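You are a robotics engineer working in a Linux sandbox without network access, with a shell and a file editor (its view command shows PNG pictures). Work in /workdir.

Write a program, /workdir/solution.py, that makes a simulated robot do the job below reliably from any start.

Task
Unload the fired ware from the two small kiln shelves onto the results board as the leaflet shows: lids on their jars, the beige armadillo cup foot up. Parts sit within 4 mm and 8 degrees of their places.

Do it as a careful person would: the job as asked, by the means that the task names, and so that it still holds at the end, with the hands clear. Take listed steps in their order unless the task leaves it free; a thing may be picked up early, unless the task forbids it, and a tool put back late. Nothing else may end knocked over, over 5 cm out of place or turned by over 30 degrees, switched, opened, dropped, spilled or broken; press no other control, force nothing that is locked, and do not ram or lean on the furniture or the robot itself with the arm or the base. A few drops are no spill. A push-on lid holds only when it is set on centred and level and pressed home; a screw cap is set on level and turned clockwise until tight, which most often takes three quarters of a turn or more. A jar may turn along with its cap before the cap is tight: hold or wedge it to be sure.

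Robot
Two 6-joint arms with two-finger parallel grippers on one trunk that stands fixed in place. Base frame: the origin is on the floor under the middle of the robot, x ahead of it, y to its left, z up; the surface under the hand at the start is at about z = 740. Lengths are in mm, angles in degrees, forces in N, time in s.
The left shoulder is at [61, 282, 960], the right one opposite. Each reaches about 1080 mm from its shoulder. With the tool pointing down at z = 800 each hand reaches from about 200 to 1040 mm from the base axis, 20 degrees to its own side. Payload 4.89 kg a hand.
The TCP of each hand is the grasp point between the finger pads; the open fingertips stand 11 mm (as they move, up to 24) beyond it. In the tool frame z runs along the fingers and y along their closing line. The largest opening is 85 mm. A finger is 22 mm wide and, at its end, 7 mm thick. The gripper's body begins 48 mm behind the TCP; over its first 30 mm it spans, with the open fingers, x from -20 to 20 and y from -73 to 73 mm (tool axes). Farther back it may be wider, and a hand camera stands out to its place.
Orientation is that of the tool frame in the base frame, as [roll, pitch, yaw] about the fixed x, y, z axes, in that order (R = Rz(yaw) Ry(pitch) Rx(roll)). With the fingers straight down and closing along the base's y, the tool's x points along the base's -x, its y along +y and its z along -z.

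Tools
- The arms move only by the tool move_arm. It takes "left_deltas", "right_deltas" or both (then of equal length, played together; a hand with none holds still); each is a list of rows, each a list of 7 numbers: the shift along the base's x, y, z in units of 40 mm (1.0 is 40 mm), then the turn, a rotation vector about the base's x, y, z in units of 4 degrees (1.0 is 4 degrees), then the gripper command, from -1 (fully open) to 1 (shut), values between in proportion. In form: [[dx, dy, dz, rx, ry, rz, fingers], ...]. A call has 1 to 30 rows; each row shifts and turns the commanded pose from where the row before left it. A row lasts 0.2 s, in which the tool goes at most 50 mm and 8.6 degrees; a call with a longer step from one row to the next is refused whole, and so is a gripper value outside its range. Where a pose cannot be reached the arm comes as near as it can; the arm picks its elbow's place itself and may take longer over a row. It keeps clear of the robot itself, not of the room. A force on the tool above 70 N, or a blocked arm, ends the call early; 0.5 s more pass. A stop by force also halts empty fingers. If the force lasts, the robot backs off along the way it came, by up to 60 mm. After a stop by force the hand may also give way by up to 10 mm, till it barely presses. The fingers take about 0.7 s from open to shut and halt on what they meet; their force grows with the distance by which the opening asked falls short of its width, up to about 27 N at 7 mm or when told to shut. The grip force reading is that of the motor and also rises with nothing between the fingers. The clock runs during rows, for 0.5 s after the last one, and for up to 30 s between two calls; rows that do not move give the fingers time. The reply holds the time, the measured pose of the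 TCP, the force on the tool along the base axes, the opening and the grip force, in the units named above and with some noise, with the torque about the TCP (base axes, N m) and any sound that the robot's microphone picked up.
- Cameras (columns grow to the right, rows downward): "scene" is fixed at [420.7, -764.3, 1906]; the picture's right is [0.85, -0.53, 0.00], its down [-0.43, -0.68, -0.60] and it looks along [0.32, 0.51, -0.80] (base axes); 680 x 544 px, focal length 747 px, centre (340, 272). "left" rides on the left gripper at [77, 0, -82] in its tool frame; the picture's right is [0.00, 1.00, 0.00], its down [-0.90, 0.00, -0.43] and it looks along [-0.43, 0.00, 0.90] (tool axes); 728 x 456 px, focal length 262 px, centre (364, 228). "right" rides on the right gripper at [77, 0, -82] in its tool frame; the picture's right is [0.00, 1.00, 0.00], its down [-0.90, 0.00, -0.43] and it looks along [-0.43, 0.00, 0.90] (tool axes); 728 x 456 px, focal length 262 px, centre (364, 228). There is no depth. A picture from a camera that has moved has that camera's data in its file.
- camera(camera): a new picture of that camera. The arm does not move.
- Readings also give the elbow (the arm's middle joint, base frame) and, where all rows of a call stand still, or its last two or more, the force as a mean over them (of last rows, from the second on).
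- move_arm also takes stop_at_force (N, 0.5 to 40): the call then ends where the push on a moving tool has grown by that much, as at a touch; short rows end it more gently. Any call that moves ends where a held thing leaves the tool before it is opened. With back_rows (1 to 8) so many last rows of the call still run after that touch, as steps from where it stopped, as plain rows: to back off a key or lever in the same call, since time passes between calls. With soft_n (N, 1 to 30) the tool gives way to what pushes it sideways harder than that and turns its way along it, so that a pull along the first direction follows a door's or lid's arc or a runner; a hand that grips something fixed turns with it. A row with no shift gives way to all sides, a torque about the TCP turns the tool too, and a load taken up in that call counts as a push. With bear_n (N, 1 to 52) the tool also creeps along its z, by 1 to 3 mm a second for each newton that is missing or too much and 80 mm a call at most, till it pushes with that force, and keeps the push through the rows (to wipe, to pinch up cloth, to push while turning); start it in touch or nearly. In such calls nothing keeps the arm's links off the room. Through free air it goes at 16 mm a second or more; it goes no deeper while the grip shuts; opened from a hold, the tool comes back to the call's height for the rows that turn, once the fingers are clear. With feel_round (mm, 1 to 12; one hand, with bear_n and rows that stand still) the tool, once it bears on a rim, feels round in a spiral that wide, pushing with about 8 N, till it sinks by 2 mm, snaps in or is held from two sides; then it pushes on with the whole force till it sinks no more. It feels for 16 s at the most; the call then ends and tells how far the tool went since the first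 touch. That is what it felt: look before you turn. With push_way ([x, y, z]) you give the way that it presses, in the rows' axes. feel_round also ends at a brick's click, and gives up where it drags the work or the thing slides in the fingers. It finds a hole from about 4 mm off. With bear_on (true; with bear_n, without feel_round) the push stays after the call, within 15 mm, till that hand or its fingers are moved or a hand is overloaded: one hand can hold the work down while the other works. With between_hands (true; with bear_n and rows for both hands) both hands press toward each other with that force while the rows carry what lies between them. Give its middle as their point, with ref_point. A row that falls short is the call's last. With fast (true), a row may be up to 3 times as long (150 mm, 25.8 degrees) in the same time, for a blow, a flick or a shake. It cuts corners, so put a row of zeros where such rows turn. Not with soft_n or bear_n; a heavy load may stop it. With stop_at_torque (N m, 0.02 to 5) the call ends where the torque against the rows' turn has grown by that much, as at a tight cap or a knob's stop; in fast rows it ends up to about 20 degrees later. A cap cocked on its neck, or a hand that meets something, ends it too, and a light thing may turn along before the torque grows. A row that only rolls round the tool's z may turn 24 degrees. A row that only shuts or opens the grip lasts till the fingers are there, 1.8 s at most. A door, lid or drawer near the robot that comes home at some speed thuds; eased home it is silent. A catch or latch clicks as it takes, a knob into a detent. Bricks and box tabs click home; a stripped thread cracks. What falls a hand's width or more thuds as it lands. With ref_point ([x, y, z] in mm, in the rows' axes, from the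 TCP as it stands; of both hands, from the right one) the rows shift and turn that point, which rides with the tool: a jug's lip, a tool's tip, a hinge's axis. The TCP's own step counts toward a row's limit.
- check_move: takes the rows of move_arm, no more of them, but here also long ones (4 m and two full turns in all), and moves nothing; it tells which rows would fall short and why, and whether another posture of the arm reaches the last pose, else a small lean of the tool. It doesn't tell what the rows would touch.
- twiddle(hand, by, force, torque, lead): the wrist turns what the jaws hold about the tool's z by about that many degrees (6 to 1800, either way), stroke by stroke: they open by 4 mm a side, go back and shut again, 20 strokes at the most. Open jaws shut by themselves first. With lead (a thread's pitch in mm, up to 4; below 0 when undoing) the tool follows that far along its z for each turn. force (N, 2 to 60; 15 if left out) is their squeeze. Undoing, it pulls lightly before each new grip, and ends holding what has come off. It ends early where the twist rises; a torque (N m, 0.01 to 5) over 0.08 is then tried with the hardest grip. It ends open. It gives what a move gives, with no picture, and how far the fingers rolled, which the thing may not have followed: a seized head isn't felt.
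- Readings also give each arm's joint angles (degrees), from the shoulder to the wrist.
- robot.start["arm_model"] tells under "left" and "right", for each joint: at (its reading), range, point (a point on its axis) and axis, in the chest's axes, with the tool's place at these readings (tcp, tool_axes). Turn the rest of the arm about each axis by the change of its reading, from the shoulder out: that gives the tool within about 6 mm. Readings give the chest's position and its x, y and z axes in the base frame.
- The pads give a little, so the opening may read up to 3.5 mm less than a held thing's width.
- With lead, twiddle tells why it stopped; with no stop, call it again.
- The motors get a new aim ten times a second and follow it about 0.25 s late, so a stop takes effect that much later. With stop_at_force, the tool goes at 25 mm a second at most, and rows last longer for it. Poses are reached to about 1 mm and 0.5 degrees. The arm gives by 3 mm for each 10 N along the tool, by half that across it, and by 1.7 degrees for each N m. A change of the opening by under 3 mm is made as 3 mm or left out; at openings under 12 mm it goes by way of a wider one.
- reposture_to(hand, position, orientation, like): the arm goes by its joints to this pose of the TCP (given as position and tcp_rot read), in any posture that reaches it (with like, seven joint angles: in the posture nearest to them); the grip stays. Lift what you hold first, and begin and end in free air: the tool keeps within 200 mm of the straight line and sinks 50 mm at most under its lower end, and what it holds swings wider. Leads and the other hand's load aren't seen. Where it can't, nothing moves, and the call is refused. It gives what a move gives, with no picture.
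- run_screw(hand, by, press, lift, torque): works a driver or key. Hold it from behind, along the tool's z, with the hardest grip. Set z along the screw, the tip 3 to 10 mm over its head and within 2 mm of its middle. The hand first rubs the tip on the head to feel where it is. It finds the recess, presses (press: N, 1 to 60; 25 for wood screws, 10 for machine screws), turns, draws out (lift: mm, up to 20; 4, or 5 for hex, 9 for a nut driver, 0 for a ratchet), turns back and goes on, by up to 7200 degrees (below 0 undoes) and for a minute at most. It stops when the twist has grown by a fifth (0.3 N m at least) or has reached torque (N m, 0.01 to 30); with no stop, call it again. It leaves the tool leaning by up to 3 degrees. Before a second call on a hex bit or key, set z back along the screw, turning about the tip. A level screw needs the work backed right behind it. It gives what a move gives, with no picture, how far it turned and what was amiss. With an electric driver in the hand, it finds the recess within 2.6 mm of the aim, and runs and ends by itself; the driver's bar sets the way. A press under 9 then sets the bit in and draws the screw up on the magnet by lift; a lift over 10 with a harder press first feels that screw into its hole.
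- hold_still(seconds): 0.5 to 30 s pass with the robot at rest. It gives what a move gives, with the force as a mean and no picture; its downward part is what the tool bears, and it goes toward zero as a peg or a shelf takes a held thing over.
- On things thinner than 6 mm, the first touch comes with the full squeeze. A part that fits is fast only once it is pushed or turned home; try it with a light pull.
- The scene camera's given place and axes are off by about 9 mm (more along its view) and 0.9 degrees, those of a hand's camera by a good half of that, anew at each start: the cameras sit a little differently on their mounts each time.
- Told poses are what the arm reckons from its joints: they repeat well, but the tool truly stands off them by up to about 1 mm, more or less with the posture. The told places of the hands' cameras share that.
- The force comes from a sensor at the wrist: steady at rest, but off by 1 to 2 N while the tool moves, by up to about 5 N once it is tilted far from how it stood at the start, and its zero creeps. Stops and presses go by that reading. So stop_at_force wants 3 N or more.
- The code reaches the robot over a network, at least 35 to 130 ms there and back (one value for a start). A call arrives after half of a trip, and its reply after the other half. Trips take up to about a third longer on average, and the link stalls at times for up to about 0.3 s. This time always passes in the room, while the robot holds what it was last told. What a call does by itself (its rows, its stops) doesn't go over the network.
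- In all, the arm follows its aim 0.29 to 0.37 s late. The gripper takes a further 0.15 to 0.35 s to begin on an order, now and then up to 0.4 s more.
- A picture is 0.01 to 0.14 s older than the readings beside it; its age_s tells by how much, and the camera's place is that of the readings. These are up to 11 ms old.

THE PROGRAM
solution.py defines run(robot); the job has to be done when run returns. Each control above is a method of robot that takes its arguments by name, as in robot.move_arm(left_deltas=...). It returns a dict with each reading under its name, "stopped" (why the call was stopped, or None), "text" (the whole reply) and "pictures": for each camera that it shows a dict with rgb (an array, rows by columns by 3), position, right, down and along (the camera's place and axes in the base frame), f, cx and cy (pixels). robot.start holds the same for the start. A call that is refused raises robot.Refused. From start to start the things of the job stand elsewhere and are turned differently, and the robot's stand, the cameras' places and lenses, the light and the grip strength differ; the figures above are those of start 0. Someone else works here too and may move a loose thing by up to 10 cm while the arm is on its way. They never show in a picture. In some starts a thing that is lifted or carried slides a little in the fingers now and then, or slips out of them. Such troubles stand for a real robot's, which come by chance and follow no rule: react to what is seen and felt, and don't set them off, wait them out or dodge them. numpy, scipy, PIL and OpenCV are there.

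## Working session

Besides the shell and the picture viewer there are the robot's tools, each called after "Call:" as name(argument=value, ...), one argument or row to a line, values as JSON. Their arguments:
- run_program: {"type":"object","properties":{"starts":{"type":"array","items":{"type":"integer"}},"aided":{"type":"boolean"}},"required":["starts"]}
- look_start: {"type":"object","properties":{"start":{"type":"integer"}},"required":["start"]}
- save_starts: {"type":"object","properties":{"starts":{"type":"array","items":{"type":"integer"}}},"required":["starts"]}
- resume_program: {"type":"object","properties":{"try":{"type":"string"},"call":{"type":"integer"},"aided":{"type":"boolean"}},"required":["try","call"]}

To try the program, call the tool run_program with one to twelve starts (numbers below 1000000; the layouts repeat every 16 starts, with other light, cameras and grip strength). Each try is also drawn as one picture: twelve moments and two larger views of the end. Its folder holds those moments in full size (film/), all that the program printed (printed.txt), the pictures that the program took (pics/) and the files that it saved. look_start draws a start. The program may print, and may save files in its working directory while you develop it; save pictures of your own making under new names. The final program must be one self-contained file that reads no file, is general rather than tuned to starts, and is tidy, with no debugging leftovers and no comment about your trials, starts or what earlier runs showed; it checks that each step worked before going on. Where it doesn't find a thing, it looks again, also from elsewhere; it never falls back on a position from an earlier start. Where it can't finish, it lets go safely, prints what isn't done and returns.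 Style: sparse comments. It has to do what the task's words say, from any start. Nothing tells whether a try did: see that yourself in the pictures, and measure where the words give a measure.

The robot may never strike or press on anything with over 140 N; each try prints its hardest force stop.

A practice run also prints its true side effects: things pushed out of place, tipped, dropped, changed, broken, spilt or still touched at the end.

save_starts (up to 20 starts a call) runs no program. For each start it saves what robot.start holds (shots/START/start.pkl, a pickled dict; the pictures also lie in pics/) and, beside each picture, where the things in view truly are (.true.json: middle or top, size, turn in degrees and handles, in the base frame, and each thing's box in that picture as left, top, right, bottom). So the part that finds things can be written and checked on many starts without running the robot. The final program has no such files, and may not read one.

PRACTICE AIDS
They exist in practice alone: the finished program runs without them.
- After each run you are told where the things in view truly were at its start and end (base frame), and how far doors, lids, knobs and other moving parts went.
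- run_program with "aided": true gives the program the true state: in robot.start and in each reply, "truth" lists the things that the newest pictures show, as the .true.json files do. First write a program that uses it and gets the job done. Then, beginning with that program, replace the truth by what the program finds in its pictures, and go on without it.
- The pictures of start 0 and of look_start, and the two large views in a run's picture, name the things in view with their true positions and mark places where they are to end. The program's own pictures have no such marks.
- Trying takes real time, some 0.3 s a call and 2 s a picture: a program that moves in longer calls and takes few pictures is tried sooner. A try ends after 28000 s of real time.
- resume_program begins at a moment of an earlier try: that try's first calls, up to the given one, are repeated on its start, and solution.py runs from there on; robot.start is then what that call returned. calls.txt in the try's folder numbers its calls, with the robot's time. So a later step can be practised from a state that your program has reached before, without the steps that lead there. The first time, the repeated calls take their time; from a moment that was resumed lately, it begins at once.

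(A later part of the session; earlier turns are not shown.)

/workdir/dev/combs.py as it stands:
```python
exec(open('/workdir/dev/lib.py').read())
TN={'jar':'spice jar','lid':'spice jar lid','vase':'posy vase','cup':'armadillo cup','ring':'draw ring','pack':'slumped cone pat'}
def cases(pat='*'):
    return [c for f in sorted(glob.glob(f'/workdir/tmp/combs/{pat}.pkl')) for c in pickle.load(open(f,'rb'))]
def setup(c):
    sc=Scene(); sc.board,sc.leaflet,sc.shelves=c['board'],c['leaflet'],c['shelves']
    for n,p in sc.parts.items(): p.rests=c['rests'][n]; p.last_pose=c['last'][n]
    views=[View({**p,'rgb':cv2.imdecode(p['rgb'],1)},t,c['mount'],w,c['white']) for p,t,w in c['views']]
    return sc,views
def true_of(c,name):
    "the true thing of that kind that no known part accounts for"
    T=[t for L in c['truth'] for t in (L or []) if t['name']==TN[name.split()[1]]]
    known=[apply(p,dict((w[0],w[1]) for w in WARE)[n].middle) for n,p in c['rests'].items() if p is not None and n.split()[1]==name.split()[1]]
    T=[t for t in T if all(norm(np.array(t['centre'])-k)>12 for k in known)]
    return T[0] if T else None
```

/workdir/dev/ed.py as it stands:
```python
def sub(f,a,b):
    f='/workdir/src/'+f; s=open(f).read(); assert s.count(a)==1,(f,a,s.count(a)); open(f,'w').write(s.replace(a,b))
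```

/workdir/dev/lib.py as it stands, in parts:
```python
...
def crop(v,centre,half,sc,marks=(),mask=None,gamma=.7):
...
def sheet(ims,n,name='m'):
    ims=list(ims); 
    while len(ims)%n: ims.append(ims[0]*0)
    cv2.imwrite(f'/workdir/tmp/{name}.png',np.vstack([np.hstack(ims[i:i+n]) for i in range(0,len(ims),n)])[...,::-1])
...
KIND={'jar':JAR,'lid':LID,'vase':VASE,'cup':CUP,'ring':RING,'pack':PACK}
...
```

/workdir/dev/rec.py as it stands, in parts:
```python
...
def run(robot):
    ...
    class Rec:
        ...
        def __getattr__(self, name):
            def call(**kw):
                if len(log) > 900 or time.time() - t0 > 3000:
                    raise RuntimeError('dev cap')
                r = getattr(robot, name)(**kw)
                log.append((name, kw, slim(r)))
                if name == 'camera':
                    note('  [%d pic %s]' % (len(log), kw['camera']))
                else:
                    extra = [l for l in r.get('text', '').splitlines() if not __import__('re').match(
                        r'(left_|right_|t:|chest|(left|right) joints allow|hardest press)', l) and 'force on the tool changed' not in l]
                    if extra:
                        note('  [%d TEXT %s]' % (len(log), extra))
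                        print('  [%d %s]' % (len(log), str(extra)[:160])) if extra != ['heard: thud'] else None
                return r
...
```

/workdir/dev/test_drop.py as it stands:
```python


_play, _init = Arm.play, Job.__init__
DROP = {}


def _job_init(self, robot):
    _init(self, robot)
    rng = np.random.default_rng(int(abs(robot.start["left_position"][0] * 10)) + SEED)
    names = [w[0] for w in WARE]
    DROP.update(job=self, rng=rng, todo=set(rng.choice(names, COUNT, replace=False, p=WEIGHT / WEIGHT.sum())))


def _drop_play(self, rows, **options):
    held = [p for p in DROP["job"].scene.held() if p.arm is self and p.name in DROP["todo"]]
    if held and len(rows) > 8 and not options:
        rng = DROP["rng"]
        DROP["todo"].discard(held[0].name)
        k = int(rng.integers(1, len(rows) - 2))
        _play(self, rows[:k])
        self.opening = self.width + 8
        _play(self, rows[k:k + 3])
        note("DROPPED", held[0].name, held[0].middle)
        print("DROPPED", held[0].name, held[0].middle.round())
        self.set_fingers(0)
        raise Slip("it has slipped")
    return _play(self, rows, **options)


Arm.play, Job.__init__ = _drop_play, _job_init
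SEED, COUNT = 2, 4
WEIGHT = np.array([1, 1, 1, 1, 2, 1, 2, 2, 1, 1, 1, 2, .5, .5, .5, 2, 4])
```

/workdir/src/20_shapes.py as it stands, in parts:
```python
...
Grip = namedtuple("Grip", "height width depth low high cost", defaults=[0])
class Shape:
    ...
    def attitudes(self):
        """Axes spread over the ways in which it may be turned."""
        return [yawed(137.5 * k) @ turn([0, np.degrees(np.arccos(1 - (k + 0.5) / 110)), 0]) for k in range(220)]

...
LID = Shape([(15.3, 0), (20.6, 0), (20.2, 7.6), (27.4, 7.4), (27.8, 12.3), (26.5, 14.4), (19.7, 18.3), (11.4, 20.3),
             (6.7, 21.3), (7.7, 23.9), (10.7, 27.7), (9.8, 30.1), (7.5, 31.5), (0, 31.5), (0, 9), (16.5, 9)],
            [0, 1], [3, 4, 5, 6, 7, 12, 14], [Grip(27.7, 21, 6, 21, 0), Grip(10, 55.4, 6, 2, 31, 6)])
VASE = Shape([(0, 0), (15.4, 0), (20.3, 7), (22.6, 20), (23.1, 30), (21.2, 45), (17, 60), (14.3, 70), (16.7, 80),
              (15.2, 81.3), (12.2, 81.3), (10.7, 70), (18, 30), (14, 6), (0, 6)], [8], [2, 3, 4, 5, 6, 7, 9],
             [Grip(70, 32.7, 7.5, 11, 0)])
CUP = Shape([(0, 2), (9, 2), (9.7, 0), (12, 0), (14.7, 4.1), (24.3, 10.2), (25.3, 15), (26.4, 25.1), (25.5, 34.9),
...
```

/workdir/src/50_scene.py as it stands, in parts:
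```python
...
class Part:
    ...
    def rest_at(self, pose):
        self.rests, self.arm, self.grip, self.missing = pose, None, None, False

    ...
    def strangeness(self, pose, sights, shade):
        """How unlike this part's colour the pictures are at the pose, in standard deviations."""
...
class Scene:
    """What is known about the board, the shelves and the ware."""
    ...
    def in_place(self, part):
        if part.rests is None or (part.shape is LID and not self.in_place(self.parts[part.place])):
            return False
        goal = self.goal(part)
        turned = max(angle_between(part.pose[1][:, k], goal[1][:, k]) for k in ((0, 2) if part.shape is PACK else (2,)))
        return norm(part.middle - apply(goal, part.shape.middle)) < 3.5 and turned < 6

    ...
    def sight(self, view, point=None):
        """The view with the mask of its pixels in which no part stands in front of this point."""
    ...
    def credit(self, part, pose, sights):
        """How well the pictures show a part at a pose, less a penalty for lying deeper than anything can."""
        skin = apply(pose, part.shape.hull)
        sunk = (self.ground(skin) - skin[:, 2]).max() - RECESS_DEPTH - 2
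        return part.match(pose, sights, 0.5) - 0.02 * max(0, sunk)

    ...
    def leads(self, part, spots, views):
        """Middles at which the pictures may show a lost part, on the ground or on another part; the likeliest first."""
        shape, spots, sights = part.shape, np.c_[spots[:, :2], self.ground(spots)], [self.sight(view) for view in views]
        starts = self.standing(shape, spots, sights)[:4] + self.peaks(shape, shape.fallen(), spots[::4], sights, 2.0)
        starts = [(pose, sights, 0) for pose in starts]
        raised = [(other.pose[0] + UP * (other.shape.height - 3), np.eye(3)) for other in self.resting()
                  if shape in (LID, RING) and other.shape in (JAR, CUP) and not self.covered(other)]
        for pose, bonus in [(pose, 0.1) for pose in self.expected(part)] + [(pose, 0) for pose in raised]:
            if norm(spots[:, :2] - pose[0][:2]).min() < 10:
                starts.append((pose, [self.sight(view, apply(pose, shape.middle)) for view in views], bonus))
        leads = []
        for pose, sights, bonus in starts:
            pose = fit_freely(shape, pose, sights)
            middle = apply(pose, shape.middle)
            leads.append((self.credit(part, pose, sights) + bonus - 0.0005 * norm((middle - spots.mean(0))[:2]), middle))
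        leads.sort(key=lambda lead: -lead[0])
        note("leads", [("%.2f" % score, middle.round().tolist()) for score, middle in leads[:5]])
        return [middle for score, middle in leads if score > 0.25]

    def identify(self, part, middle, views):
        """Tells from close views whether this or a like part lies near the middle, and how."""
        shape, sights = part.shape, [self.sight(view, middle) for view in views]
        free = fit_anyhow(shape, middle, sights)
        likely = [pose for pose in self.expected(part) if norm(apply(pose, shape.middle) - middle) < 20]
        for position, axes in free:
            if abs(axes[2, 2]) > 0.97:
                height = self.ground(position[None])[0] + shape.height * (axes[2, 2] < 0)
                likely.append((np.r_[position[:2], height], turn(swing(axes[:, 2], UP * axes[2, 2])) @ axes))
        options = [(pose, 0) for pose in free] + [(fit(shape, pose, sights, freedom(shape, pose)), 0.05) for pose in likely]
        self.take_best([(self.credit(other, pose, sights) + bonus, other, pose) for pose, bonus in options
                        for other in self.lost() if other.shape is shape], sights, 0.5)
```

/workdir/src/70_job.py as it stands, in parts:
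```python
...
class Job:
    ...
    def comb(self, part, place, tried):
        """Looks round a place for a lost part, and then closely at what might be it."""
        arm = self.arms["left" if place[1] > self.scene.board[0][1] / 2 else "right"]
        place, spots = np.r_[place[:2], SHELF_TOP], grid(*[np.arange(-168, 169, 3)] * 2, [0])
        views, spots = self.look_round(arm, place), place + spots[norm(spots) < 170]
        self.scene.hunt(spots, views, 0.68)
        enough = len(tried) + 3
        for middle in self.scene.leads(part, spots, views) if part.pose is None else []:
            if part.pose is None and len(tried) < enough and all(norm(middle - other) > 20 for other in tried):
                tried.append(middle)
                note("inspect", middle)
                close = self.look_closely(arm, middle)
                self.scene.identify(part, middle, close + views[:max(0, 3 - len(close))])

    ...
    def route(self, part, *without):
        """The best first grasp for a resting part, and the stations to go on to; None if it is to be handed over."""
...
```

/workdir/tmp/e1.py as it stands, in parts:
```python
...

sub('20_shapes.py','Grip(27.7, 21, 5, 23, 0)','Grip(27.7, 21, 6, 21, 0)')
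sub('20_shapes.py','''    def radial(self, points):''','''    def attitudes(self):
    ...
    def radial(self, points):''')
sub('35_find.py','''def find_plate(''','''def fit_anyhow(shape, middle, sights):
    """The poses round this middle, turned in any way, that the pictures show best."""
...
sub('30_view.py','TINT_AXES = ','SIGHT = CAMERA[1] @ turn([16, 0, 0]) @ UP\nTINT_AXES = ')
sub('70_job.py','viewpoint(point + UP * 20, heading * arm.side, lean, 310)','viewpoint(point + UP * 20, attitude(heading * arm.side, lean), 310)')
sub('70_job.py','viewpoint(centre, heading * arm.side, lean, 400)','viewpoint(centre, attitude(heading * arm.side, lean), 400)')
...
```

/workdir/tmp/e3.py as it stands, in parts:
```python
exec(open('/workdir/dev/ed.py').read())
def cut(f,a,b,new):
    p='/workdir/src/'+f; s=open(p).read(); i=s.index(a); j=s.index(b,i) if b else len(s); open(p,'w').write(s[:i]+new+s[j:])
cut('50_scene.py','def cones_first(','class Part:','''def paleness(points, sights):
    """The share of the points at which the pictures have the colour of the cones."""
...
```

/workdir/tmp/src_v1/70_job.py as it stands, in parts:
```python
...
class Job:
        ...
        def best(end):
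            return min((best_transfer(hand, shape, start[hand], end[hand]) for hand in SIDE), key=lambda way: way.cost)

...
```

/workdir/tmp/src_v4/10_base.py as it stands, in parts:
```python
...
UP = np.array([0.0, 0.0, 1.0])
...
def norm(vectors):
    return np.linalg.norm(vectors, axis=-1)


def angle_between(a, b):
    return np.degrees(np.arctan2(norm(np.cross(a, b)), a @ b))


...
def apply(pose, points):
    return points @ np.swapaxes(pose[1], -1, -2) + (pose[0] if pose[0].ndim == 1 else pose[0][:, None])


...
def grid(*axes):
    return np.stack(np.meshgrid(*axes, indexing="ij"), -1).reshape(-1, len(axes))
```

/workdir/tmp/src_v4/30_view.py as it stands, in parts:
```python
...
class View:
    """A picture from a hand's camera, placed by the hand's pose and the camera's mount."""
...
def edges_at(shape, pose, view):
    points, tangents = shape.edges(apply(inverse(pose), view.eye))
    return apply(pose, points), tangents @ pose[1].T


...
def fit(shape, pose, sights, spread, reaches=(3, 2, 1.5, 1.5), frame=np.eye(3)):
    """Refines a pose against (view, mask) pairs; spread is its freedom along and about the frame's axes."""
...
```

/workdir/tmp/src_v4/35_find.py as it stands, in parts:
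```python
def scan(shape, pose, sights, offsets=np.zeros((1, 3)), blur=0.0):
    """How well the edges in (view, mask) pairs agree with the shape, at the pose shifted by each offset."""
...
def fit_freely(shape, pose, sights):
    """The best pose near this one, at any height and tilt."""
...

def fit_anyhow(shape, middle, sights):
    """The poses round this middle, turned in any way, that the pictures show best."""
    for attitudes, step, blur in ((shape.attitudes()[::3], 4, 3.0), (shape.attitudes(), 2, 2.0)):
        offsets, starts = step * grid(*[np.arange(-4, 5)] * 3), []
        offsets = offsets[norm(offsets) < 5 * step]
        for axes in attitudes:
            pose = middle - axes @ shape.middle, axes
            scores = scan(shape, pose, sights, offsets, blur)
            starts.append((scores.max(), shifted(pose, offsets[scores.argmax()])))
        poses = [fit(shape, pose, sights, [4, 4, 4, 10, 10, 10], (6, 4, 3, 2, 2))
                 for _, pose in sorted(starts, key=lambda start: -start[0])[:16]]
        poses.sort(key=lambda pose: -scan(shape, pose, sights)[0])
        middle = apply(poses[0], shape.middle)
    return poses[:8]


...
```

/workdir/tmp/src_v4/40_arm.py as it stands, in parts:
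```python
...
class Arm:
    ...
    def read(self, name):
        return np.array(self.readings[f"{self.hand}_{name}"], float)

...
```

```bash
cd /workdir && export OMP_NUM_THREADS=1 && cat > dev/combs2.py <<'E'
exec(open('/workdir/dev/combs.py').read())
def cases(pat='*'):
    return [c for f in sorted(glob.glob(f'/workdir/tmp/combs2/{pat}.pkl')) for c in pickle.load(open(f,'rb'))]
def setup(c):
    sc=Scene(); sc.board,sc.leaflet,sc.shelves=c['board'],c['leaflet'],c['shelves']
    for n,p in sc.parts.items(): p.rests=c['rests'][n]; p.last_pose=c['last'][n]
    views=[View({**p,'rgb':cv2.imdecode(p['rgb'],1)},t,c['calib'][h][0],w,c['calib'][h][1]) for p,t,w,h in c['views']]
    return sc,views
E
cat > tmp/a.py <<'E'
exec(open('/workdir/dev/combs2.py').read())
for i,c in enumerate(cases()):
    if c['kind']=='identify':
        t=true_of(c,c['part']); sh=KIND[c['part'].split()[1]]
        print(i,c['run'],c['n'],c['part'],len(c['views']),c['where'].round(),'found',c['found'] and (apply(c['found'],sh.middle).round(),round(angle_between(c['found'][1][:,2],UP))),'true',t and (t['centre'],t['tilt']))
E
python3 tmp/a.py
```

```text
1 016_start0 140 black lid 3 [879. 176. 779.] found (array([879., 176., 779.]), 5) true ([879.0, 176.0, 779.0], 5)
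3 016_start0 213 white vase 3 [945. 366. 787.] found (array([946., 367., 787.]), 98) true ([946.0, 366.0, 787.0], 97)
6 016_start0 250 rust cup 4 [782. 535. 765.] found (array([783., 535., 765.]), 66) true ([782.0, 534.0, 765.0], 66)
8 016_start10 128 black lid 3 [913. -80. 802.] found None true ([782.0, 5.0, 779.0], 136)
9 016_start10 134 black lid 3 [782.   4. 778.] found (array([782.,   4., 779.]), 136) true ([782.0, 5.0, 779.0], 136)
11 016_start10 189 white vase 3 [1034.  384.  770.] found (array([1034.,  384.,  770.]), 113) true ([1033.0, 384.0, 771.0], 113)
13 016_start10 363 cone pack 4 [ 746. -203.  773.] found None true None
15 016_start11 153 black lid 3 [814. -73. 776.] found (array([815., -73., 778.]), 0) true ([816.0, -73.0, 778.0], 0)
17 016_start11 210 white vase 3 [852. 263. 787.] found (array([852., 263., 786.]), 100) true ([853.0, 263.0, 787.0], 97)
19 016_start14 119 blue lid 3 [874.  77. 805.] found (array([873.,  75., 804.]), 27) true ([799.0, -108.0, 776.0], 21)
21 016_start14 154 blue jar 3 [731. -34. 791.] found (array([731., -35., 790.]), 0) true ([730.0, -35.0, 789.0], 0)
23 016_start14 167 blue lid 3 [ 800. -108.  776.] found (array([ 800., -108.,  775.]), 20) true ([799.0, -108.0, 776.0], 21)
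25 016_start14 269 teal vase 3 [ 876. -249.  770.] found None true ([875.0, -248.0, 769.0], 72)
27 016_start14 317 teal vase 3 [ 889. -310.  778.] found None true ([875.0, -248.0, 769.0], 72)
29 016_start14 402 rust cup 3 [790.  42. 774.] found (array([790.,  42., 776.]), 0) true ([790.0, 42.0, 776.0], 0)
31 016_start15 226 rust cup 3 [815. 448. 791.] found (array([816., 448., 790.]), 65) true ([815.0, 448.0, 790.0], 66)
33 016_start15 280 beige cup 3 [740.   1. 787.] found (array([740.,   2., 787.]), 43) true ([740.0, 2.0, 787.0], 43)
35 016_start2 89 black jar 3 [965. -92. 774.] found (array([965., -92., 775.]), 38) true ([965.0, -93.0, 774.0], 34)
38 016_start2 210 white vase 3 [1047.  247.  762.] found None true ([-8990.0, -8348.0, -59984.0], 66)
39 016_start2 224 white vase 3 [907. 541. 775.] found None true ([-8990.0, -8348.0, -59984.0], 66)
41 016_start2 353 teal vase 3 [ 895. -103.  801.] found (array([ 896., -103.,  798.]), 36) true ([-8990.0, -8348.0, -59984.0], 66)
43 016_start2 392 green cup 4 [ 745. -276.  790.] found (array([ 745., -276.,  790.]), 69) true ([745.0, -276.0, 790.0], 69)
45 016_start2 549 cone pack 4 [ 668. -319.  752.] found (array([ 673., -317.,  765.]), 41) true None
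47 016_start3 162 white vase 3 [883. 353. 787.] found (array([884., 353., 786.]), 98) true ([884.0, 352.0, 787.0], 97)
49 016_start3 240 green cup 3 [806. 103. 773.] found (array([805., 102., 776.]), 0) true ([806.0, 103.0, 776.0], 0)
51 016_start3 280 red cup 4 [686. 199. 764.] found (array([685., 200., 765.]), 68) true ([685.0, 199.0, 765.0], 66)
53 016_start3 422 cone pack 4 [ 686. -125.  762.] found None true None
55 016_start4 115 blue lid 3 [ 852. -299.  792.] found (array([ 852., -299.,  792.]), 61) true ([851.0, -299.0, 793.0], 61)
57 016_start4 145 blue jar 3 [930.  82. 780.] found (array([930.,  82., 782.]), 0) true ([931.0, 82.0, 781.0], 0)
59 016_start4 217 white vase 3 [938. 218. 780.] found (array([938., 218., 778.]), 121) true ([937.0, 216.0, 778.0], 120)
61 016_start4 303 beige cup 3 [804.  86. 784.] found (array([804.,  86., 786.]), 68) true ([803.0, 86.0, 787.0], 69)
63 016_start5 266 beige cup 4 [ 789. -332.  769.] found (array([ 789., -332.,  769.]), 37) true ([789.0, -332.0, 769.0], 36)
65 016_start5 411 cone pack 4 [ 737. -309.  769.] found None true None
67 016_start6 194 teal vase 3 [ 837. -366.  788.] found (array([ 836., -366.,  787.]), 98) true ([837.0, -365.0, 787.0], 97)
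69 016_start6 262 red cup 4 [780. 300. 776.] found (array([780., 300., 776.]), 107) true ([780.0, 300.0, 778.0], 108)
71 016_start6 291 red cup 4 [747. 460. 793.] found (array([747., 459., 793.]), 99) true ([747.0, 459.0, 794.0], 98)
73 016_start6 436 cone pack 4 [ 672. -218.  776.] found (array([ 672., -217.,  778.]), 89) true None
75 016_start9 178 white vase 3 [916. 265. 784.] found (array([916., 265., 785.]), 87) true ([917.0, 264.0, 784.0], 87)
77 016_start9 233 teal vase 3 [ 907. -190.  778.] found (array([ 906., -188.,  782.]), 66) true ([907.0, -187.0, 781.0], 65)
79 016_start9 427 cone pack 3 [778. -77. 762.] found (array([777., -76., 763.]), 0) true None
```

```bash
cd /workdir && export OMP_NUM_THREADS=1 && cat > tmp/a.py <<'E'
exec(open('/workdir/dev/combs2.py').read())
C=cases(); c=C[25]; sc,vs=setup(c); p=sc.parts[c['part']]
S=[sc.sight(v,c['where']) for v in vs]
ps=fit_anyhow(VASE,c['where'],S)
for q in ps[:4]: print(scan(VASE,q,S),sc.credit(p,q,S),p.strangeness(q,S,.5),apply(q,VASE.middle),q[1][:,2])
sc0,v0=setup(C[24]); S0=[sc0.sight(v) for v in v0]
sheet([crop(v,c['where'],70,3,[(edges_at(VASE,ps[0],v)[0],(255,0,0))],m) for v,m in S+S0],3)
E
python3 tmp/a.py
```

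```text
[0.42] -0.20908670634669946 1.5457848060867942 [ 879.9  -246.06  752.63] [ 0.11 -0.91 -0.4 ]
[0.42] -0.018945112741319103 1.2207290084224007 [ 883.52 -247.95  758.25] [ 0.27 -0.94 -0.19]
[0.41] -0.23141399499874454 2.566490207081238 [ 883.6  -236.26  746.71] [ 0.34 -0.12 -0.93]
[0.41] 0.15706047747908608 1.4161500225375478 [ 880.65 -248.19  760.96] [ 0.14 -0.99 -0.01]
```

View /workdir/tmp/m.png

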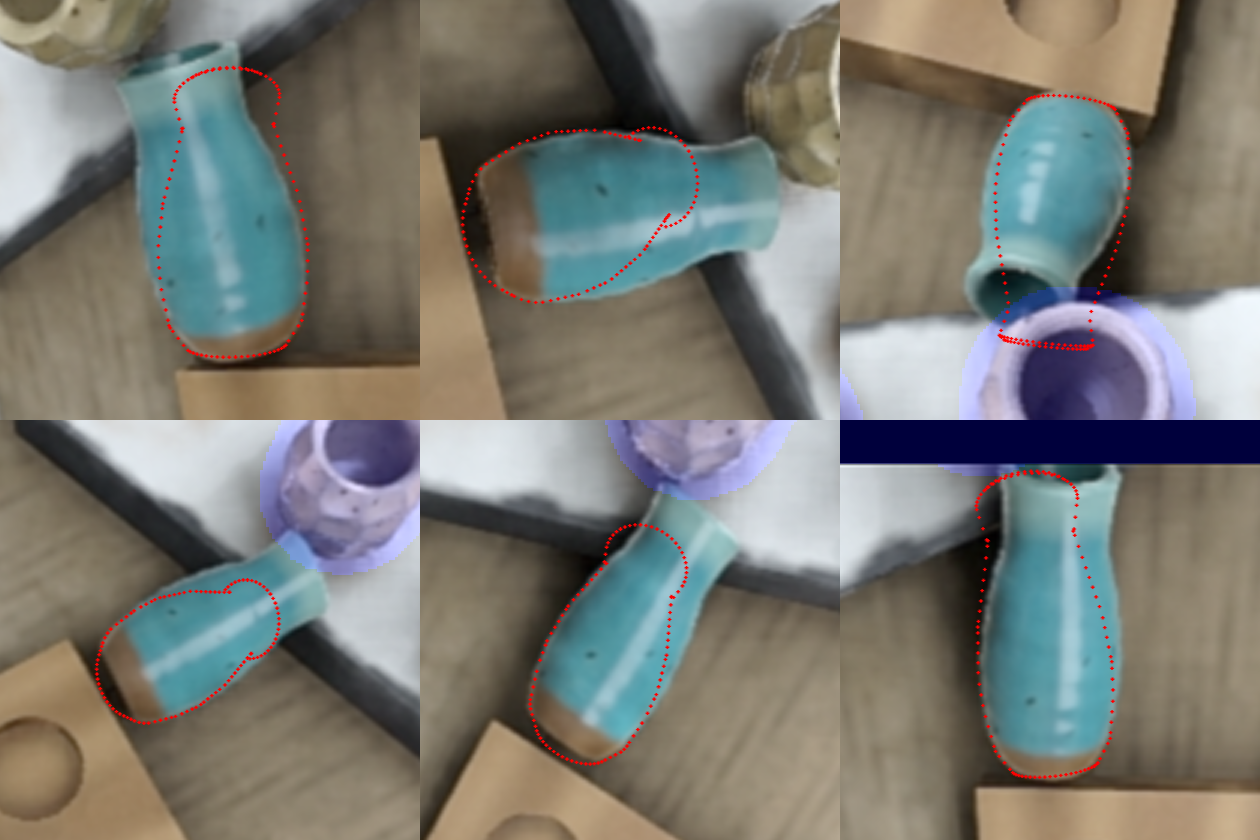

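```bash
cd /workdir && export OMP_NUM_THREADS=1 && cat > tmp/e.py <<'E'
exec(open('/workdir/dev/ed.py').read())
sub('35_find.py','''def fit_anyhow(shape, middle, sights):
    """The poses round this middle, turned in any way, that the pictures show best."""
    for attitudes, step, blur in ((shape.attitudes()[::3], 4, 3.0), (shape.attitudes(), 2, 2.0)):
        offsets, starts = step * grid(*[np.arange(-4, 5)] * 3), []
''','''def fit_anyhow(shape, lead, sights):
    """The poses round a lead, turned in any way, that the pictures show best."""
    poses = [fit_freely(shape, lead, sights)]
    for attitudes, step, blur in ((shape.attitudes()[::3], 4, 3.0), (shape.attitudes(), 2, 2.0)):
        middle, offsets, starts = apply(poses[0], shape.middle), step * grid(*[np.arange(-4, 5)] * 3), []
''')
sub('35_find.py','''        poses = [fit(shape, pose, sights, [4, 4, 4, 10, 10, 10], (6, 4, 3, 2, 2))
                 for _, pose in sorted(starts, key=lambda start: -start[0])[:16]]
        poses.sort(key=lambda pose: -scan(shape, pose, sights)[0])
        middle = apply(poses[0], shape.middle)
    return poses[:8]
''','''        poses += [fit(shape, pose, sights, [4, 4, 4, 10, 10, 10], (6, 4, 3, 2, 2))
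                  for _, pose in sorted(starts, key=lambda start: -start[0])[:16]]
        poses.sort(key=lambda pose: -scan(shape, pose, sights)[0])
    return poses[:12]
''')
sub('20_shapes.py','''np.arccos(1 - (k + 0.5) / 110)), 0]) for k in range(220)]''','''np.arccos(1 - (k + 0.5) / 200)), 0]) for k in range(400)]''')
sub('50_scene.py','''"""Middles at which the pictures may show a lost part, on the ground or on another part; the likeliest first."""''','''"""Poses at which the pictures may show a lost part, on the ground or on another part; the likeliest first."""''')
sub('50_scene.py','''            middle = apply(pose, shape.middle)
            leads.append((self.credit(part, pose, sights) + bonus - 0.0005 * norm((middle - spots.mean(0))[:2]), middle))
''','''            leads.append((self.credit(part, pose, sights) + bonus - 0.0005 * norm((pose[0] - spots.mean(0))[:2]), pose))
''')
sub('50_scene.py','''[("%.2f" % score, middle.round().tolist()) for score, middle in leads[:5]])
        return [middle for score, middle in leads if score > 0.25]''','''[("%.2f" % score, apply(pose, shape.middle).round().tolist()) for score, pose in leads[:5]])
        return [pose for score, pose in leads if score > 0.25]''')
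sub('50_scene.py','''    def identify(self, part, middle, views):
        """Tells from close views whether this or a like part lies near the middle, and how."""
        shape, sights = part.shape, [self.sight(view, middle) for view in views]
        free = fit_anyhow(shape, middle, sights)
''','''    def identify(self, part, lead, views):
        """Tells from close views whether this or a like part lies near the lead, and how."""
        shape, middle = part.shape, apply(lead, part.shape.middle)
        sights = [self.sight(view, middle) for view in views]
        free = fit_anyhow(shape, lead, sights)
''')
sub('70_job.py','''        for middle in self.scene.leads(part, spots, views) if part.pose is None else []:
''','''        for lead in self.scene.leads(part, spots, views) if part.pose is None else []:
            middle = apply(lead, part.shape.middle)
''')
sub('70_job.py','''self.scene.identify(part, middle, close''','''self.scene.identify(part, lead, close''')
E
python3 tmp/e.py; cat > tmp/a.py <<'E'
exec(open('/workdir/dev/combs2.py').read())
L=[]
note=lambda *a:L.append(a)
C=cases(); k=int(sys.argv[1]); n=0
for i,c in enumerate(C):
    if c['kind']=='identify' and C[i-1]['kind']=='leads' and C[i-1]['part']==c['part']:
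        n+=1
        if n%2!=k: continue
        t0=time.time(); sc,v0=setup(C[i-1]); p=sc.parts[c['part']]; L.clear()
        leads=sc.leads(p,C[i-1]['where'],v0); ms=[apply(l,p.shape.middle) for l in leads]
        near=[j for j,m in enumerate(ms) if norm(m-c['where'])<20]; first=L[-1][1][:2]
        if near:
            sc,vs=setup(c); p=sc.parts[c['part']]; L.clear(); sc.identify(p,leads[near[0]],vs)
        t=true_of(c,c['part'])
        print(i,c['run'][4:],c['part'],near[:1],first if near[:1]!=[0] else first[0][0],'->',p.rests and (L[0][2],p.middle.round(),round(angle_between(p.pose[1][:,2],UP))),'true',t and (t['centre'],t['tilt']),round(time.time()-t0),flush=True)
E
(timeout 560 python3 tmp/a.py 0 > tmp/o1 2>&1 & timeout 560 python3 tmp/a.py 1 > tmp/o2 2>&1; wait); sort -n tmp/o1 tmp/o2 | sed 's/array//g; s/\.0,/,/g'
```

```text
1 start0 black lid [0] 0.60 -> ('0.70', ([879., 176., 779.]), 5) true ([879, 176, 779.0], 5) 13
3 start0 white vase [0] 0.70 -> ('0.71', ([946., 367., 787.]), 98) true ([946, 366, 787.0], 97) 13
6 start0 rust cup [] [('0.14', [789, 244, 790.0]), ('0.11', [788, 239, 790.0])] -> None true ([782, 534, 765.0], 66) 9
8 start10 black lid [0] 0.54 -> None true ([782, 5, 779.0], 136) 13
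11 start10 white vase [0] 0.76 -> ('0.76', ([1034.,  384.,  771.]), 115) true ([1033, 384, 771.0], 113) 12
13 start10 cone pack [0] 0.71 -> ('0.55', ([ 747., -204.,  771.]), 19) true None 36
15 start11 black lid [0] 0.71 -> ('0.68', ([815., -73., 778.]), 0) true ([816, -73, 778.0], 0) 12
17 start11 white vase [0] 0.66 -> ('0.63', ([852., 263., 786.]), 100) true ([853, 263, 787.0], 97) 12
19 start14 blue lid [0] 0.65 -> ('0.56', ([874.,  75., 803.]), 26) true ([799, -108, 776.0], 21) 12
21 start14 blue jar [0] 0.57 -> ('0.76', ([731., -35., 790.]), 0) true ([730, -35, 789.0], 0) 14
23 start14 blue lid [0] 0.70 -> ('0.73', ([ 800., -108.,  775.]), 20) true ([799, -108, 776.0], 21) 12
25 start14 teal vase [0] 0.66 -> ('0.71', ([ 875., -249.,  771.]), 72) true ([875, -248, 769.0], 72) 14
27 start14 teal vase [] [('0.68', [876, -248, 771.0]), ('0.40', [877, -247, 766.0])] -> None true ([875, -248, 769.0], 72) 7
29 start14 rust cup [0] 0.79 -> ('0.72', ([790.,  42., 776.]), 0) true ([790, 42, 776.0], 0) 17
31 start15 rust cup [0] 0.77 -> ('0.70', ([816., 448., 790.]), 66) true ([815, 448, 790.0], 66) 15
33 start15 beige cup [0] 0.59 -> ('0.60', ([740.,   2., 787.]), 43) true ([740, 2, 787.0], 43) 16
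35 start2 black jar [0] 0.45 -> ('0.51', ([965., -92., 775.]), 38) true ([965, -93, 774.0], 34) 14
38 start2 white vase [0] 0.30 -> None true ([-8990, -8348, -59984.0], 66) 13
41 start2 teal vase [0] 0.67 -> ('0.74', ([ 896., -103.,  798.]), 36) true ([-8990, -8348, -59984.0], 66) 15
43 start2 green cup [0] 0.72 -> ('0.67', ([ 745., -276.,  790.]), 67) true ([745, -276, 790.0], 69) 18
45 start2 cone pack [0] 0.60 -> ('0.60', ([ 668., -318.,  753.]), 90) true None 41
47 start3 white vase [0] 0.72 -> ('0.65', ([884., 353., 786.]), 98) true ([884, 352, 787.0], 97) 14
49 start3 green cup [0] 0.82 -> ('0.70', ([805., 102., 776.]), 0) true ([806, 103, 776.0], 0) 15
51 start3 red cup [0] 0.45 -> ('0.54', ([685., 200., 764.]), 66) true ([685, 199, 765.0], 66) 17
53 start3 cone pack [2] [('0.57', [675, -209, 766.0]), ('0.42', [675, -210, 771.0])] -> None true None 42
55 start4 blue lid [0] 0.66 -> ('0.65', ([ 852., -299.,  793.]), 60) true ([851, -299, 793.0], 61) 15
57 start4 blue jar [0] 0.85 -> ('0.75', ([930.,  82., 782.]), 0) true ([931, 82, 781.0], 0) 15
59 start4 white vase [0] 0.66 -> ('0.68', ([938., 218., 778.]), 121) true ([937, 216, 778.0], 120) 14
61 start4 beige cup [0] 0.42 -> ('0.54', ([804.,  86., 786.]), 69) true ([803, 86, 787.0], 69) 16
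63 start5 beige cup [0] 0.78 -> ('0.75', ([ 789., -332.,  769.]), 38) true ([789, -332, 769.0], 36) 18
65 start5 cone pack [0] 0.65 -> ('0.57', ([ 737., -309.,  769.]), 28) true None 42
67 start6 teal vase [0] 0.71 -> ('0.74', ([ 837., -366.,  787.]), 98) true ([837, -365, 787.0], 97) 15
69 start6 red cup [0] 0.45 -> ('0.56', ([780., 300., 776.]), 107) true ([780, 300, 778.0], 108) 17
71 start6 red cup [0] 0.67 -> ('0.70', ([747., 459., 793.]), 98) true ([747, 459, 794.0], 98) 18
73 start6 cone pack [0] 0.59 -> ('0.62', ([ 672., -217.,  778.]), 89) true None 40
75 start9 white vase [0] 0.56 -> ('0.62', ([916., 265., 785.]), 87) true ([917, 264, 784.0], 87) 14
77 start9 teal vase [0] 0.50 -> ('0.76', ([ 906., -188.,  782.]), 66) true ([907, -187, 781.0], 65) 14
79 start9 cone pack [0] 0.81 -> ('0.62', ([777., -75., 763.]), 0) true None 35
```

```bash
cd /workdir && export OMP_NUM_THREADS=1 && grep -h -A1 "^inspect" runs/016*/notes.txt >/dev/null; for f in runs/016*/notes.txt; do grep -vE "pic" $f | grep -A1 "^inspect" | grep -E "hunt .* 0\.(4|5[0-2])" | cut -c1-70; done | sort | uniq -c | sort -k4 | head -30
python3 - <<'E'
exec(open('/workdir/dev/ed.py').read())
sub('20_shapes.py','''[Grip(70, 32.7, 7.5, 11, 0)])''','''[Grip(70, 32.7, 7.5, 11, 0), Grip(29, 46.2, 9, 2, 81, 7)])''')
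E
cat > tmp/a.py <<'E'
exec(open('/workdir/dev/combs2.py').read())
note=lambda *a:None
C=cases()
for i,c in enumerate(C):
    if c['kind']=='identify' and (c['found'] is not None or i in (13,25,65)):
        sc,vs=setup(c); p=sc.parts[c['part']]
        if i in (13,25,65,45,73): sc.identify(p,(c['where']-p.shape.middle,np.eye(3)),vs)
        else: p.rest_at(c['found'])
        if p.pose is None: print(i,'none'); continue
        if sc.in_place(p) or (p.shape is LID and sc.parts[p.place].rests is None): continue
        job=Job.__new__(Job); job.scene=sc; t0=time.time()
        way,st=job.route(p)
        print(i,c['run'][4:],c['part'],p.middle.round(),round(angle_between(p.pose[1][:,2],UP)),'cost %.1f'%way.cost,way.hand,way.grip and way.grip.width,st and len(st),round(time.time()-t0),flush=True)
E
timeout 570 python3 tmp/a.py
```

```text
      1    hunt red cup 0.53 [685.1 199.6 764.6] [-0.9  0.3  0.4]
      1    hunt beige cup 0.54 [803.8  85.9 786.1] [0.8 0.5 0.4]
      1    hunt green cup 0.64 [ 745.1 -275.9  789.5] [-0.7 -0.7  0.4]
      1    hunt rust cup 0.64 [782.7 534.6 764.9] [0.4 0.8 0.4]
      1    hunt rust cup 0.70 [815.8 447.8 789.7] [ 0.8 -0.4  0.4]
      1    hunt black jar 0.50 [965.1 -92.3 774.6] [ 0.6 -0.   0.8]
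      1    hunt black lid 0.42 [911.7 -81.2 806.5] [0.4 0.2 0.9]
      1    hunt cone pack 0.40 [ 739.2 -308.8  749.5] [0. 0. 1.]
      1    hunt cone pack 0.40 [ 895.4 -637.3  747.8] [-1. -0.  0.]
      1    hunt cone pack 0.40 [ 950.4 -233.1  810.7] [ 1.  -0.   0.1]
      1    hunt cone pack 0.41 [ 722.2 -199.   774.3] [-1.   0.1  0.1]
      1    hunt cone pack 0.41 [ 722.3 -198.9  772.3] [ 1.  -0.1 -0.1]
      1    hunt cone pack 0.41 [ 737.3 -311.9  769.1] [ 0.1 -0.2  1. ]
      1    hunt cone pack 0.41 [ 739.  -308.2  749.5] [0. 0. 1.]
      1    hunt cone pack 0.41 [ 959.8 -523.3  771.9] [ 1.  -0.1  0.1]
      1    hunt cone pack 0.42 [1036.8  -31.9  756.8] [-0.8 -0.  -0.6]
      1    hunt cone pack 0.42 [1053.6   -4.4  772.8] [-1.  -0.1 -0.2]
      1    hunt cone pack 0.42 [749.2  59.7 771.4] [ 1.  -0.  -0.1]
      1    hunt cone pack 0.42 [749.4  59.8 771.8] [ 1.  -0.  -0.1]
      1    hunt cone pack 0.43 [ 949.9 -225.9  813.2] [ 1.  -0.   0.1]
      1    hunt cone pack 0.43 [1036.9  -27.2  757.1] [-0.8 -0.  -0.6]
      1    hunt cone pack 0.44 [1046.   435.   750.1] [-0.8  0.   0.7]
      1    hunt cone pack 0.45 [750.7 403.2 749.5] [-0.  0.  1.]
      1    hunt cone pack 0.46 [ 748.8 -203.5  768.8] [-0.   0.1  1. ]
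      1    hunt cone pack 0.52 [ 673.3 -316.7  764.6] [-0.6 -0.2  0.8]
      1    hunt white vase 0.68 [937.8 217.8 778.2] [ 0.4  0.7 -0.5]
      1    hunt teal vase 0.76 [ 906.3 -188.   782.2] [-0.2 -0.9  0.4]
1 start0 black lid [879. 176. 779.] 5 cost 4.0 left 21 1 0
3 start0 white vase [946. 367. 787.] 98 cost 28.2 left 46.2 9 2
6 start0 rust cup [783. 535. 765.] 66 cost 6.1 left 57.6 8 1
9 start10 black lid [782.   4. 779.] 136 cost inf None None 6 2
11 start10 white vase [1034.  384.  770.] 113 cost 23.6 left 46.2 45 11
13 start10 cone pack [ 747. -204.  771.] 19 cost 10.3 right 25 11 1
15 start11 black lid [815. -73. 778.] 0 cost 0.7 right 21 1 1
17 start11 white vase [852. 263. 786.] 100 cost 19.3 left 46.2 9 3
19 start14 blue lid [873.  75. 804.] 27 cost 15.6 left 55.4 6 2
21 start14 blue jar [731. -35. 790.] 0 cost 1.0 left 54.2 1 0
23 start14 blue lid [ 800. -108.  775.] 20 cost 0.5 right 21 1 1
25 start14 teal vase [ 875. -249.  771.] 73 cost 16.4 right 46.2 10 3
31 start15 rust cup [816. 448. 790.] 65 cost 9.3 left 57.6 9 2
33 start15 beige cup [740.   2. 787.] 43 cost 2.0 right 57.6 None 2
35 start2 black jar [965. -92. 775.] 38 cost 8.2 right 54.2 6 1
41 start2 teal vase [ 896. -103.  798.] 36 cost 8.5 right 32.7 10 3
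43 start2 green cup [ 745. -276.  790.] 69 cost 7.1 right 57.6 10 2
45 start2 cone pack [ 668. -318.  753.] 90 cost 46.4 right 65 86 9
47 start3 white vase [884. 353. 786.] 98 cost 17.1 left 32.7 9 3
51 start3 red cup [685. 200. 765.] 68 cost 7.7 left 57.6 11 2
55 start4 blue lid [ 852. -299.  792.] 61 cost 14.3 right 55.4 6 2
59 start4 white vase [938. 218. 778.] 121 cost 7.9 left 46.2 None 2
61 start4 beige cup [804.  86. 786.] 68 cost inf None None 10 2
63 start5 beige cup [ 789. -332.  769.] 37 cost 0.5 right 57.6 None 2
65 start5 cone pack [ 737. -309.  769.] 28 cost 5.6 right 25 13 1
67 start6 teal vase [ 836. -366.  787.] 98 cost 9.6 right 32.7 10 3
69 start6 red cup [780. 300. 776.] 107 cost 16.1 left 57.6 70 11
71 start6 red cup [747. 459. 793.] 99 cost 11.1 left 57.6 10 2
73 start6 cone pack [ 672. -217.  777.] 89 cost 26.2 right 65 13 1
75 start9 white vase [916. 265. 785.] 87 cost 9.8 left 32.7 9 3
77 start9 teal vase [ 906. -188.  782.] 66 cost 6.6 right 32.7 10 3
```

```bash
cd /workdir && python3 - <<'E'
exec(open('/workdir/dev/ed.py').read())
sub('50_scene.py','''if other.shape is shape], sights, 0.5)''','''if other.shape is shape], sights, 0.48)''')
E
sed -i 's/len(log) > 900 or time.time() - t0 > 3000/len(log) > 1000 or time.time() - t0 > 4000/' dev/rec.py
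dev/build.sh dev/test_drop.py
```

```text
1774 solution.py
```

Call:
run_program(
  starts=[2,3,4,5,6,10,14,7,8,12,13,9],
  aided=true,
)

```text
start 2: the program ran to its end; ended at 2782 s after 900 calls; force stops 0; side effects: res vase0 broken; picture: runs/017_start2/film.png
truly, at the start (base frame, mm): results board middle [839.0, 44.0, 763.0], turned -98.0 degrees; armadillo cup middle [762.0, -255.0, 787.0], turned -86.0 degrees; armadillo cup middle [934.0, 463.0, 787.0], turned -93.0 degrees; armadillo cup middle [836.0, 339.0, 787.0], turned -93.0 degrees; armadillo cup middle [852.0, -248.0, 787.0], turned -86.0 degrees; spice jar middle [1026.0, 328.0, 792.0], turned -93.0 degrees; spice jar lid middle [862.0, -378.0, 781.0], turned -176.0 degrees; spice jar middle [951.0, -240.0, 792.0], turned -86.0 degrees; spice jar lid middle [931.0, 333.0, 781.0], turned 177.0 degrees; spice jar middle [961.0, -370.0, 792.0], turned -86.0 degrees; spice jar lid middle [844.0, 468.0, 781.0], turned 177.0 degrees; posy vase middle [1034.0, 457.0, 806.0], turned -93.0 degrees; posy vase middle [906.0, -309.0, 806.0], turned -86.0 degrees; draw ring middle [772.0, -385.0, 772.0], turned -86.0 degrees; draw ring middle [885.0, 401.0, 772.0], turned -93.0 degrees; draw ring middle [812.0, -316.0, 772.0], turned -86.0 degrees
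truly, at the end (base frame, mm): results board middle [839.0, 44.0, 763.0], turned -98.0 degrees; armadillo cup middle [851.0, 163.0, 776.0], turned 98.0 degrees; armadillo cup middle [839.0, 84.0, 776.0], turned -108.0 degrees; armadillo cup middle [828.0, 5.0, 776.0], turned -110.0 degrees; armadillo cup middle [816.0, -73.0, 776.0], turned -1.0 degrees; spice jar middle [921.0, 112.0, 781.0], turned -89.0 degrees; spice jar lid middle [921.0, 112.0, 817.0], turned 174.0 degrees; spice jar middle [1008.0, -62.0, 766.0], turned 86.0 degrees; spice jar lid middle [931.0, 333.0, 781.0], turned 177.0 degrees; spice jar middle [899.0, -46.0, 781.0], turned -132.0 degrees; spice jar lid middle [899.0, -46.0, 817.0], turned 130.0 degrees; posy vase middle [890.0, -125.0, 795.0], turned -179.0 degrees; draw ring middle [786.0, 218.0, 769.0], turned -45.0 degrees; draw ring middle [777.0, 161.0, 769.0], turned -116.0 degrees; draw ring middle [769.0, 103.0, 769.0], turned -96.0 degrees; draw ring middle [761.0, 46.0, 769.0], turned -20.0 degrees
DROPPED black jar [929. -57. 914.]
black jar: it has slipped
DROPPED white vase [989. 342. 918.]
  [278 ['heard: crash']]
white vase: it has slipped
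DROPPED teal vase [ 888. -125.  918.]
teal vase: it has slipped
DROPPED cone pack [ 724. -244.  875.]
cone pack: it has slipped
Traceback (most recent call last):
  File "solution.py", line 1769, in run
    _run(Rec())
    ~~~~^^^^^^^
  File "solution.py", line 1694, in run
    step()
    ~~~~^^
  File "solution.py", line 1674, in do
    self.work()
    ~~~~~~~~~^^
  File "solution.py", line 1630, in work
    self.advance(part)
    ~~~~~~~~~~~~^^^^^^
  File "solution.py", line 1595, in advance
    self.search(other)
    ~~~~~~~~~~~^^^^^^^
  File "solution.py", line 1314, in search
    self.comb(part, place, tried)
    ~~~~~~~~~^^^^^^^^^^^^^^^^^^^^
  File "solution.py", line 1291, in comb
    views, spots = self.look_round(arm, place), place + spots[norm(spots) < 170]
                   ~~~~~~~~~~~~~~~^^^^^^^^^^^^
  File "solution.py", line 1254, in look_round
    views = [self.view_from(arm, viewpoint(point + UP * 20, attitude(heading * arm.side, lean), 310))
             ~~~~~~~~~~~~~~^^^^^^^^^^^^^^^^^^^^^^^^^^^^^^^^^^^^^^^^^^^^^^^^^^^^^^^^^^^^^^^^^^^^^^^^^^
  File "solution.py", line 1204, in view_from
    self.travel(arm, next((pose for pose in turns if abs(posture(arm.hand, pose)[1]) < 166
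    ~~~~~~~~~~~^^^^^^^^^^^^^^^^^^^^^^^^^^^^^^^^^^^^^^^^^^^^^^^^^^^^^^^^^^^^^^^^^^^^^^^^^^^
  File "solution.py", line 1195, in travel
    arm.go(*[shifted(pose, UP * max(0, height - pose[0][2])) for pose in (arm.aim, end)], end,
    ~~~~~~^^^^^^^^^^^^^^^^^^^^^^^^^^^^^^^^^^^^^^^^^^^^^^^^^^^^^^^^^^^^^^^^^^^^^^^^^^^^^^^^^^^^
  File "solution.py", line 721, in go
    stopped = self.play(self.rows_through(poses, step))
  File "solution.py", line 1726, in _drop_play
    return _play(self, rows, **options)
  File "solution.py", line 693, in play
    self.readings.update(self.robot.move_arm(**{self.hand + "_deltas": deltas}, **options))
                         ~~~~~~~~~~~~~~~~~~~^^^^^^^^^^^^^^^^^^^^^^^^^^^^^^^^^^^^^^^^^^^^^^
  File "solution.py", line 1753, in call
    raise RuntimeError('dev cap')
RuntimeError: dev cap
calls 900 real 4019

start 3: the program ran to its end; ended at 2536 s after 696 calls; force stops 0; side effects: res cup2 was dropped, not set down; res cones was dropped, not set down; res vase0 was dropped, not set down; res cup0 was dropped, not set down; picture: runs/017_start3/film.png
truly, at the start (base frame, mm): results board middle [787.0, -17.0, 763.0], turned -102.0 degrees; armadillo cup middle [702.0, -304.0, 787.0], turned -88.0 degrees; armadillo cup middle [790.0, 437.0, 787.0], turned -93.0 degrees; armadillo cup middle [693.0, 312.0, 787.0], turned -93.0 degrees; armadillo cup middle [792.0, -301.0, 787.0], turned -88.0 degrees; spice jar middle [882.0, 301.0, 792.0], turned -93.0 degrees; spice jar lid middle [796.0, -431.0, 781.0], turned -178.0 degrees; spice jar middle [892.0, -298.0, 792.0], turned -88.0 degrees; spice jar lid middle [788.0, 307.0, 781.0], turned 177.0 degrees; spice jar middle [896.0, -427.0, 792.0], turned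 -88.0 degrees; spice jar lid middle [700.0, 441.0, 781.0], turned 177.0 degrees; posy vase middle [889.0, 431.0, 806.0], turned -93.0 degrees; posy vase middle [844.0, -364.0, 806.0], turned -88.0 degrees; draw ring middle [706.0, -434.0, 772.0], turned -88.0 degrees; draw ring middle [741.0, 374.0, 772.0], turned -93.0 degrees; draw ring middle [749.0, -367.0, 772.0], turned -88.0 degrees
truly, at the end (base frame, mm): results board middle [787.0, -17.0, 763.0], turned -102.0 degrees; armadillo cup middle [806.0, 101.0, 776.0], turned 78.0 degrees; armadillo cup middle [790.0, 24.0, 776.0], turned -117.0 degrees; armadillo cup middle [773.0, -53.0, 776.0], turned 164.0 degrees; armadillo cup middle [757.0, -134.0, 776.0], turned 133.0 degrees; spice jar middle [873.0, 46.0, 781.0], turned -114.0 degrees; spice jar lid middle [874.0, 46.0, 817.0], turned -84.0 degrees; spice jar middle [858.0, -31.0, 781.0], turned 66.0 degrees; spice jar lid middle [858.0, -31.0, 817.0], turned 138.0 degrees; spice jar middle [842.0, -110.0, 781.0], turned -113.0 degrees; spice jar lid middle [842.0, -110.0, 817.0], turned 129.0 degrees; posy vase middle [892.0, 126.0, 795.0], turned 94.0 degrees; posy vase middle [826.0, -188.0, 795.0], turned -87.0 degrees; draw ring middle [744.0, 160.0, 769.0], turned -48.0 degrees; draw ring middle [733.0, 103.0, 769.0], turned -96.0 degrees; draw ring middle [721.0, 47.0, 769.0], turned -102.0 degrees
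ROPPED red cup [732. 127. 900.]
red cup: it has slipped
DROPPED cone pack [ 682. -142.  875.]
cone pack: it has slipped
Traceback (most recent call last):
  File "solution.py", line 1769, in run
    _run(Rec())
    ~~~~^^^^^^^
  File "solution.py", line 1694, in run
    step()
    ~~~~^^
  File "solution.py", line 1674, in do
    self.work()
    ~~~~~~~~~^^
  File "solution.py", line 1630, in work
    self.advance(part)
    ~~~~~~~~~~~~^^^^^^
  File "solution.py", line 1595, in advance
    self.search(other)
    ~~~~~~~~~~~^^^^^^^
  File "solution.py", line 1314, in search
    self.comb(part, place, tried)
    ~~~~~~~~~^^^^^^^^^^^^^^^^^^^^
  File "solution.py", line 1291, in comb
    views, spots = self.look_round(arm, place), place + spots[norm(spots) < 170]
                   ~~~~~~~~~~~~~~~^^^^^^^^^^^^
  File "solution.py", line 1254, in look_round
    views = [self.view_from(arm, viewpoint(point + UP * 20, attitude(heading * arm.side, lean), 310))
             ~~~~~~~~~~~~~~^^^^^^^^^^^^^^^^^^^^^^^^^^^^^^^^^^^^^^^^^^^^^^^^^^^^^^^^^^^^^^^^^^^^^^^^^^
  File "solution.py", line 1204, in view_from
    self.travel(arm, next((pose for pose in turns if abs(posture(arm.hand, pose)[1]) < 166
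    ~~~~~~~~~~~^^^^^^^^^^^^^^^^^^^^^^^^^^^^^^^^^^^^^^^^^^^^^^^^^^^^^^^^^^^^^^^^^^^^^^^^^^^
  File "solution.py", line 1186, in travel
    self.park(self.arms[OTHER[arm.hand]])
    ~~~~~~~~~^^^^^^^^^^^^^^^^^^^^^^^^^^^^
  File "solution.py", line 1174, in park
    self.travel(arm, arm.rest)
    ~~~~~~~~~~~^^^^^^^^^^^^^^^
  File "solution.py", line 1195, in travel
    arm.go(*[shifted(pose, UP * max(0, height - pose[0][2])) for pose in (arm.aim, end)], end,
    ~~~~~~^^^^^^^^^^^^^^^^^^^^^^^^^^^^^^^^^^^^^^^^^^^^^^^^^^^^^^^^^^^^^^^^^^^^^^^^^^^^^^^^^^^^
  File "solution.py", line 721, in go
    stopped = self.play(self.rows_through(poses, step))
  File "solution.py", line 1726, in _drop_play
    return _play(self, rows, **options)
  File "solution.py", line 693, in play
    self.readings.update(self.robot.move_arm(**{self.hand + "_deltas": deltas}, **options))
                         ~~~~~~~~~~~~~~~~~~~^^^^^^^^^^^^^^^^^^^^^^^^^^^^^^^^^^^^^^^^^^^^^^
  File "solution.py", line 1753, in call
    raise RuntimeError('dev cap')
RuntimeError: dev cap
calls 696 real 4022

start 4: the program ran to its end; ended at 1041 s after 430 calls; force stops 0; side effects: none; picture: runs/017_start4/film.png
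truly, at the start (base frame, mm): results board middle [849.0, 12.0, 763.0], turned -97.0 degrees; armadillo cup middle [809.0, -294.0, 787.0], turned -101.0 degrees; armadillo cup middle [883.0, 439.0, 787.0], turned -99.0 degrees; armadillo cup middle [773.0, 326.0, 787.0], turned -99.0 degrees; armadillo cup middle [898.0, -311.0, 787.0], turned -101.0 degrees; spice jar middle [961.0, 295.0, 792.0], turned -99.0 degrees; spice jar lid middle [872.0, -439.0, 781.0], turned 169.0 degrees; spice jar middle [996.0, -331.0, 792.0], turned -101.0 degrees; spice jar lid middle [867.0, 310.0, 781.0], turned 171.0 degrees; spice jar middle [970.0, -458.0, 792.0], turned -101.0 degrees; spice jar lid middle [794.0, 454.0, 781.0], turned 171.0 degrees; posy vase middle [982.0, 423.0, 806.0], turned -99.0 degrees; posy vase middle [934.0, -385.0, 806.0], turned -101.0 degrees; draw ring middle [784.0, -421.0, 772.0], turned -101.0 degrees; draw ring middle [828.0, 382.0, 772.0], turned -99.0 degrees; draw ring middle [841.0, -366.0, 772.0], turned -101.0 degrees
truly, at the end (base frame, mm): results board middle [849.0, 12.0, 763.0], turned -97.0 degrees; armadillo cup middle [858.0, 134.0, 776.0], turned -10.0 degrees; armadillo cup middle [850.0, 52.0, 776.0], turned -154.0 degrees; armadillo cup middle [839.0, -27.0, 776.0], turned -112.0 degrees; armadillo cup middle [828.0, -107.0, 776.0], turned 98.0 degrees; spice jar middle [932.0, 82.0, 781.0], turned -125.0 degrees; spice jar lid middle [931.0, 82.0, 817.0], turned 40.0 degrees; spice jar middle [921.0, 4.0, 781.0], turned -90.0 degrees; spice jar lid middle [921.0, 3.0, 817.0], turned 134.0 degrees; spice jar middle [911.0, -76.0, 781.0], turned -18.0 degrees; spice jar lid middle [911.0, -75.0, 817.0], turned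 127.0 degrees; posy vase middle [941.0, 162.0, 795.0], turned -106.0 degrees; posy vase middle [902.0, -156.0, 795.0], turned -88.0 degrees; draw ring middle [793.0, 186.0, 769.0], turned -55.0 degrees; draw ring middle [785.0, 128.0, 769.0], turned -101.0 degrees; draw ring middle [778.0, 70.0, 769.0], turned -111.0 degrees
DROPPED blue lid [ 874. -249.  888.]
blue lid: it has slipped
DROPPED white vase [941. 162. 918.]
white vase: it has slipped
rust cup: it is not where it was
DROPPED beige cup [790.  19. 949.]
beige cup: it has slipped
DROPPED cone pack [ 756. -102.  875.]
cone pack: it has slipped
All the ware is in its place.
calls 430 real 1677

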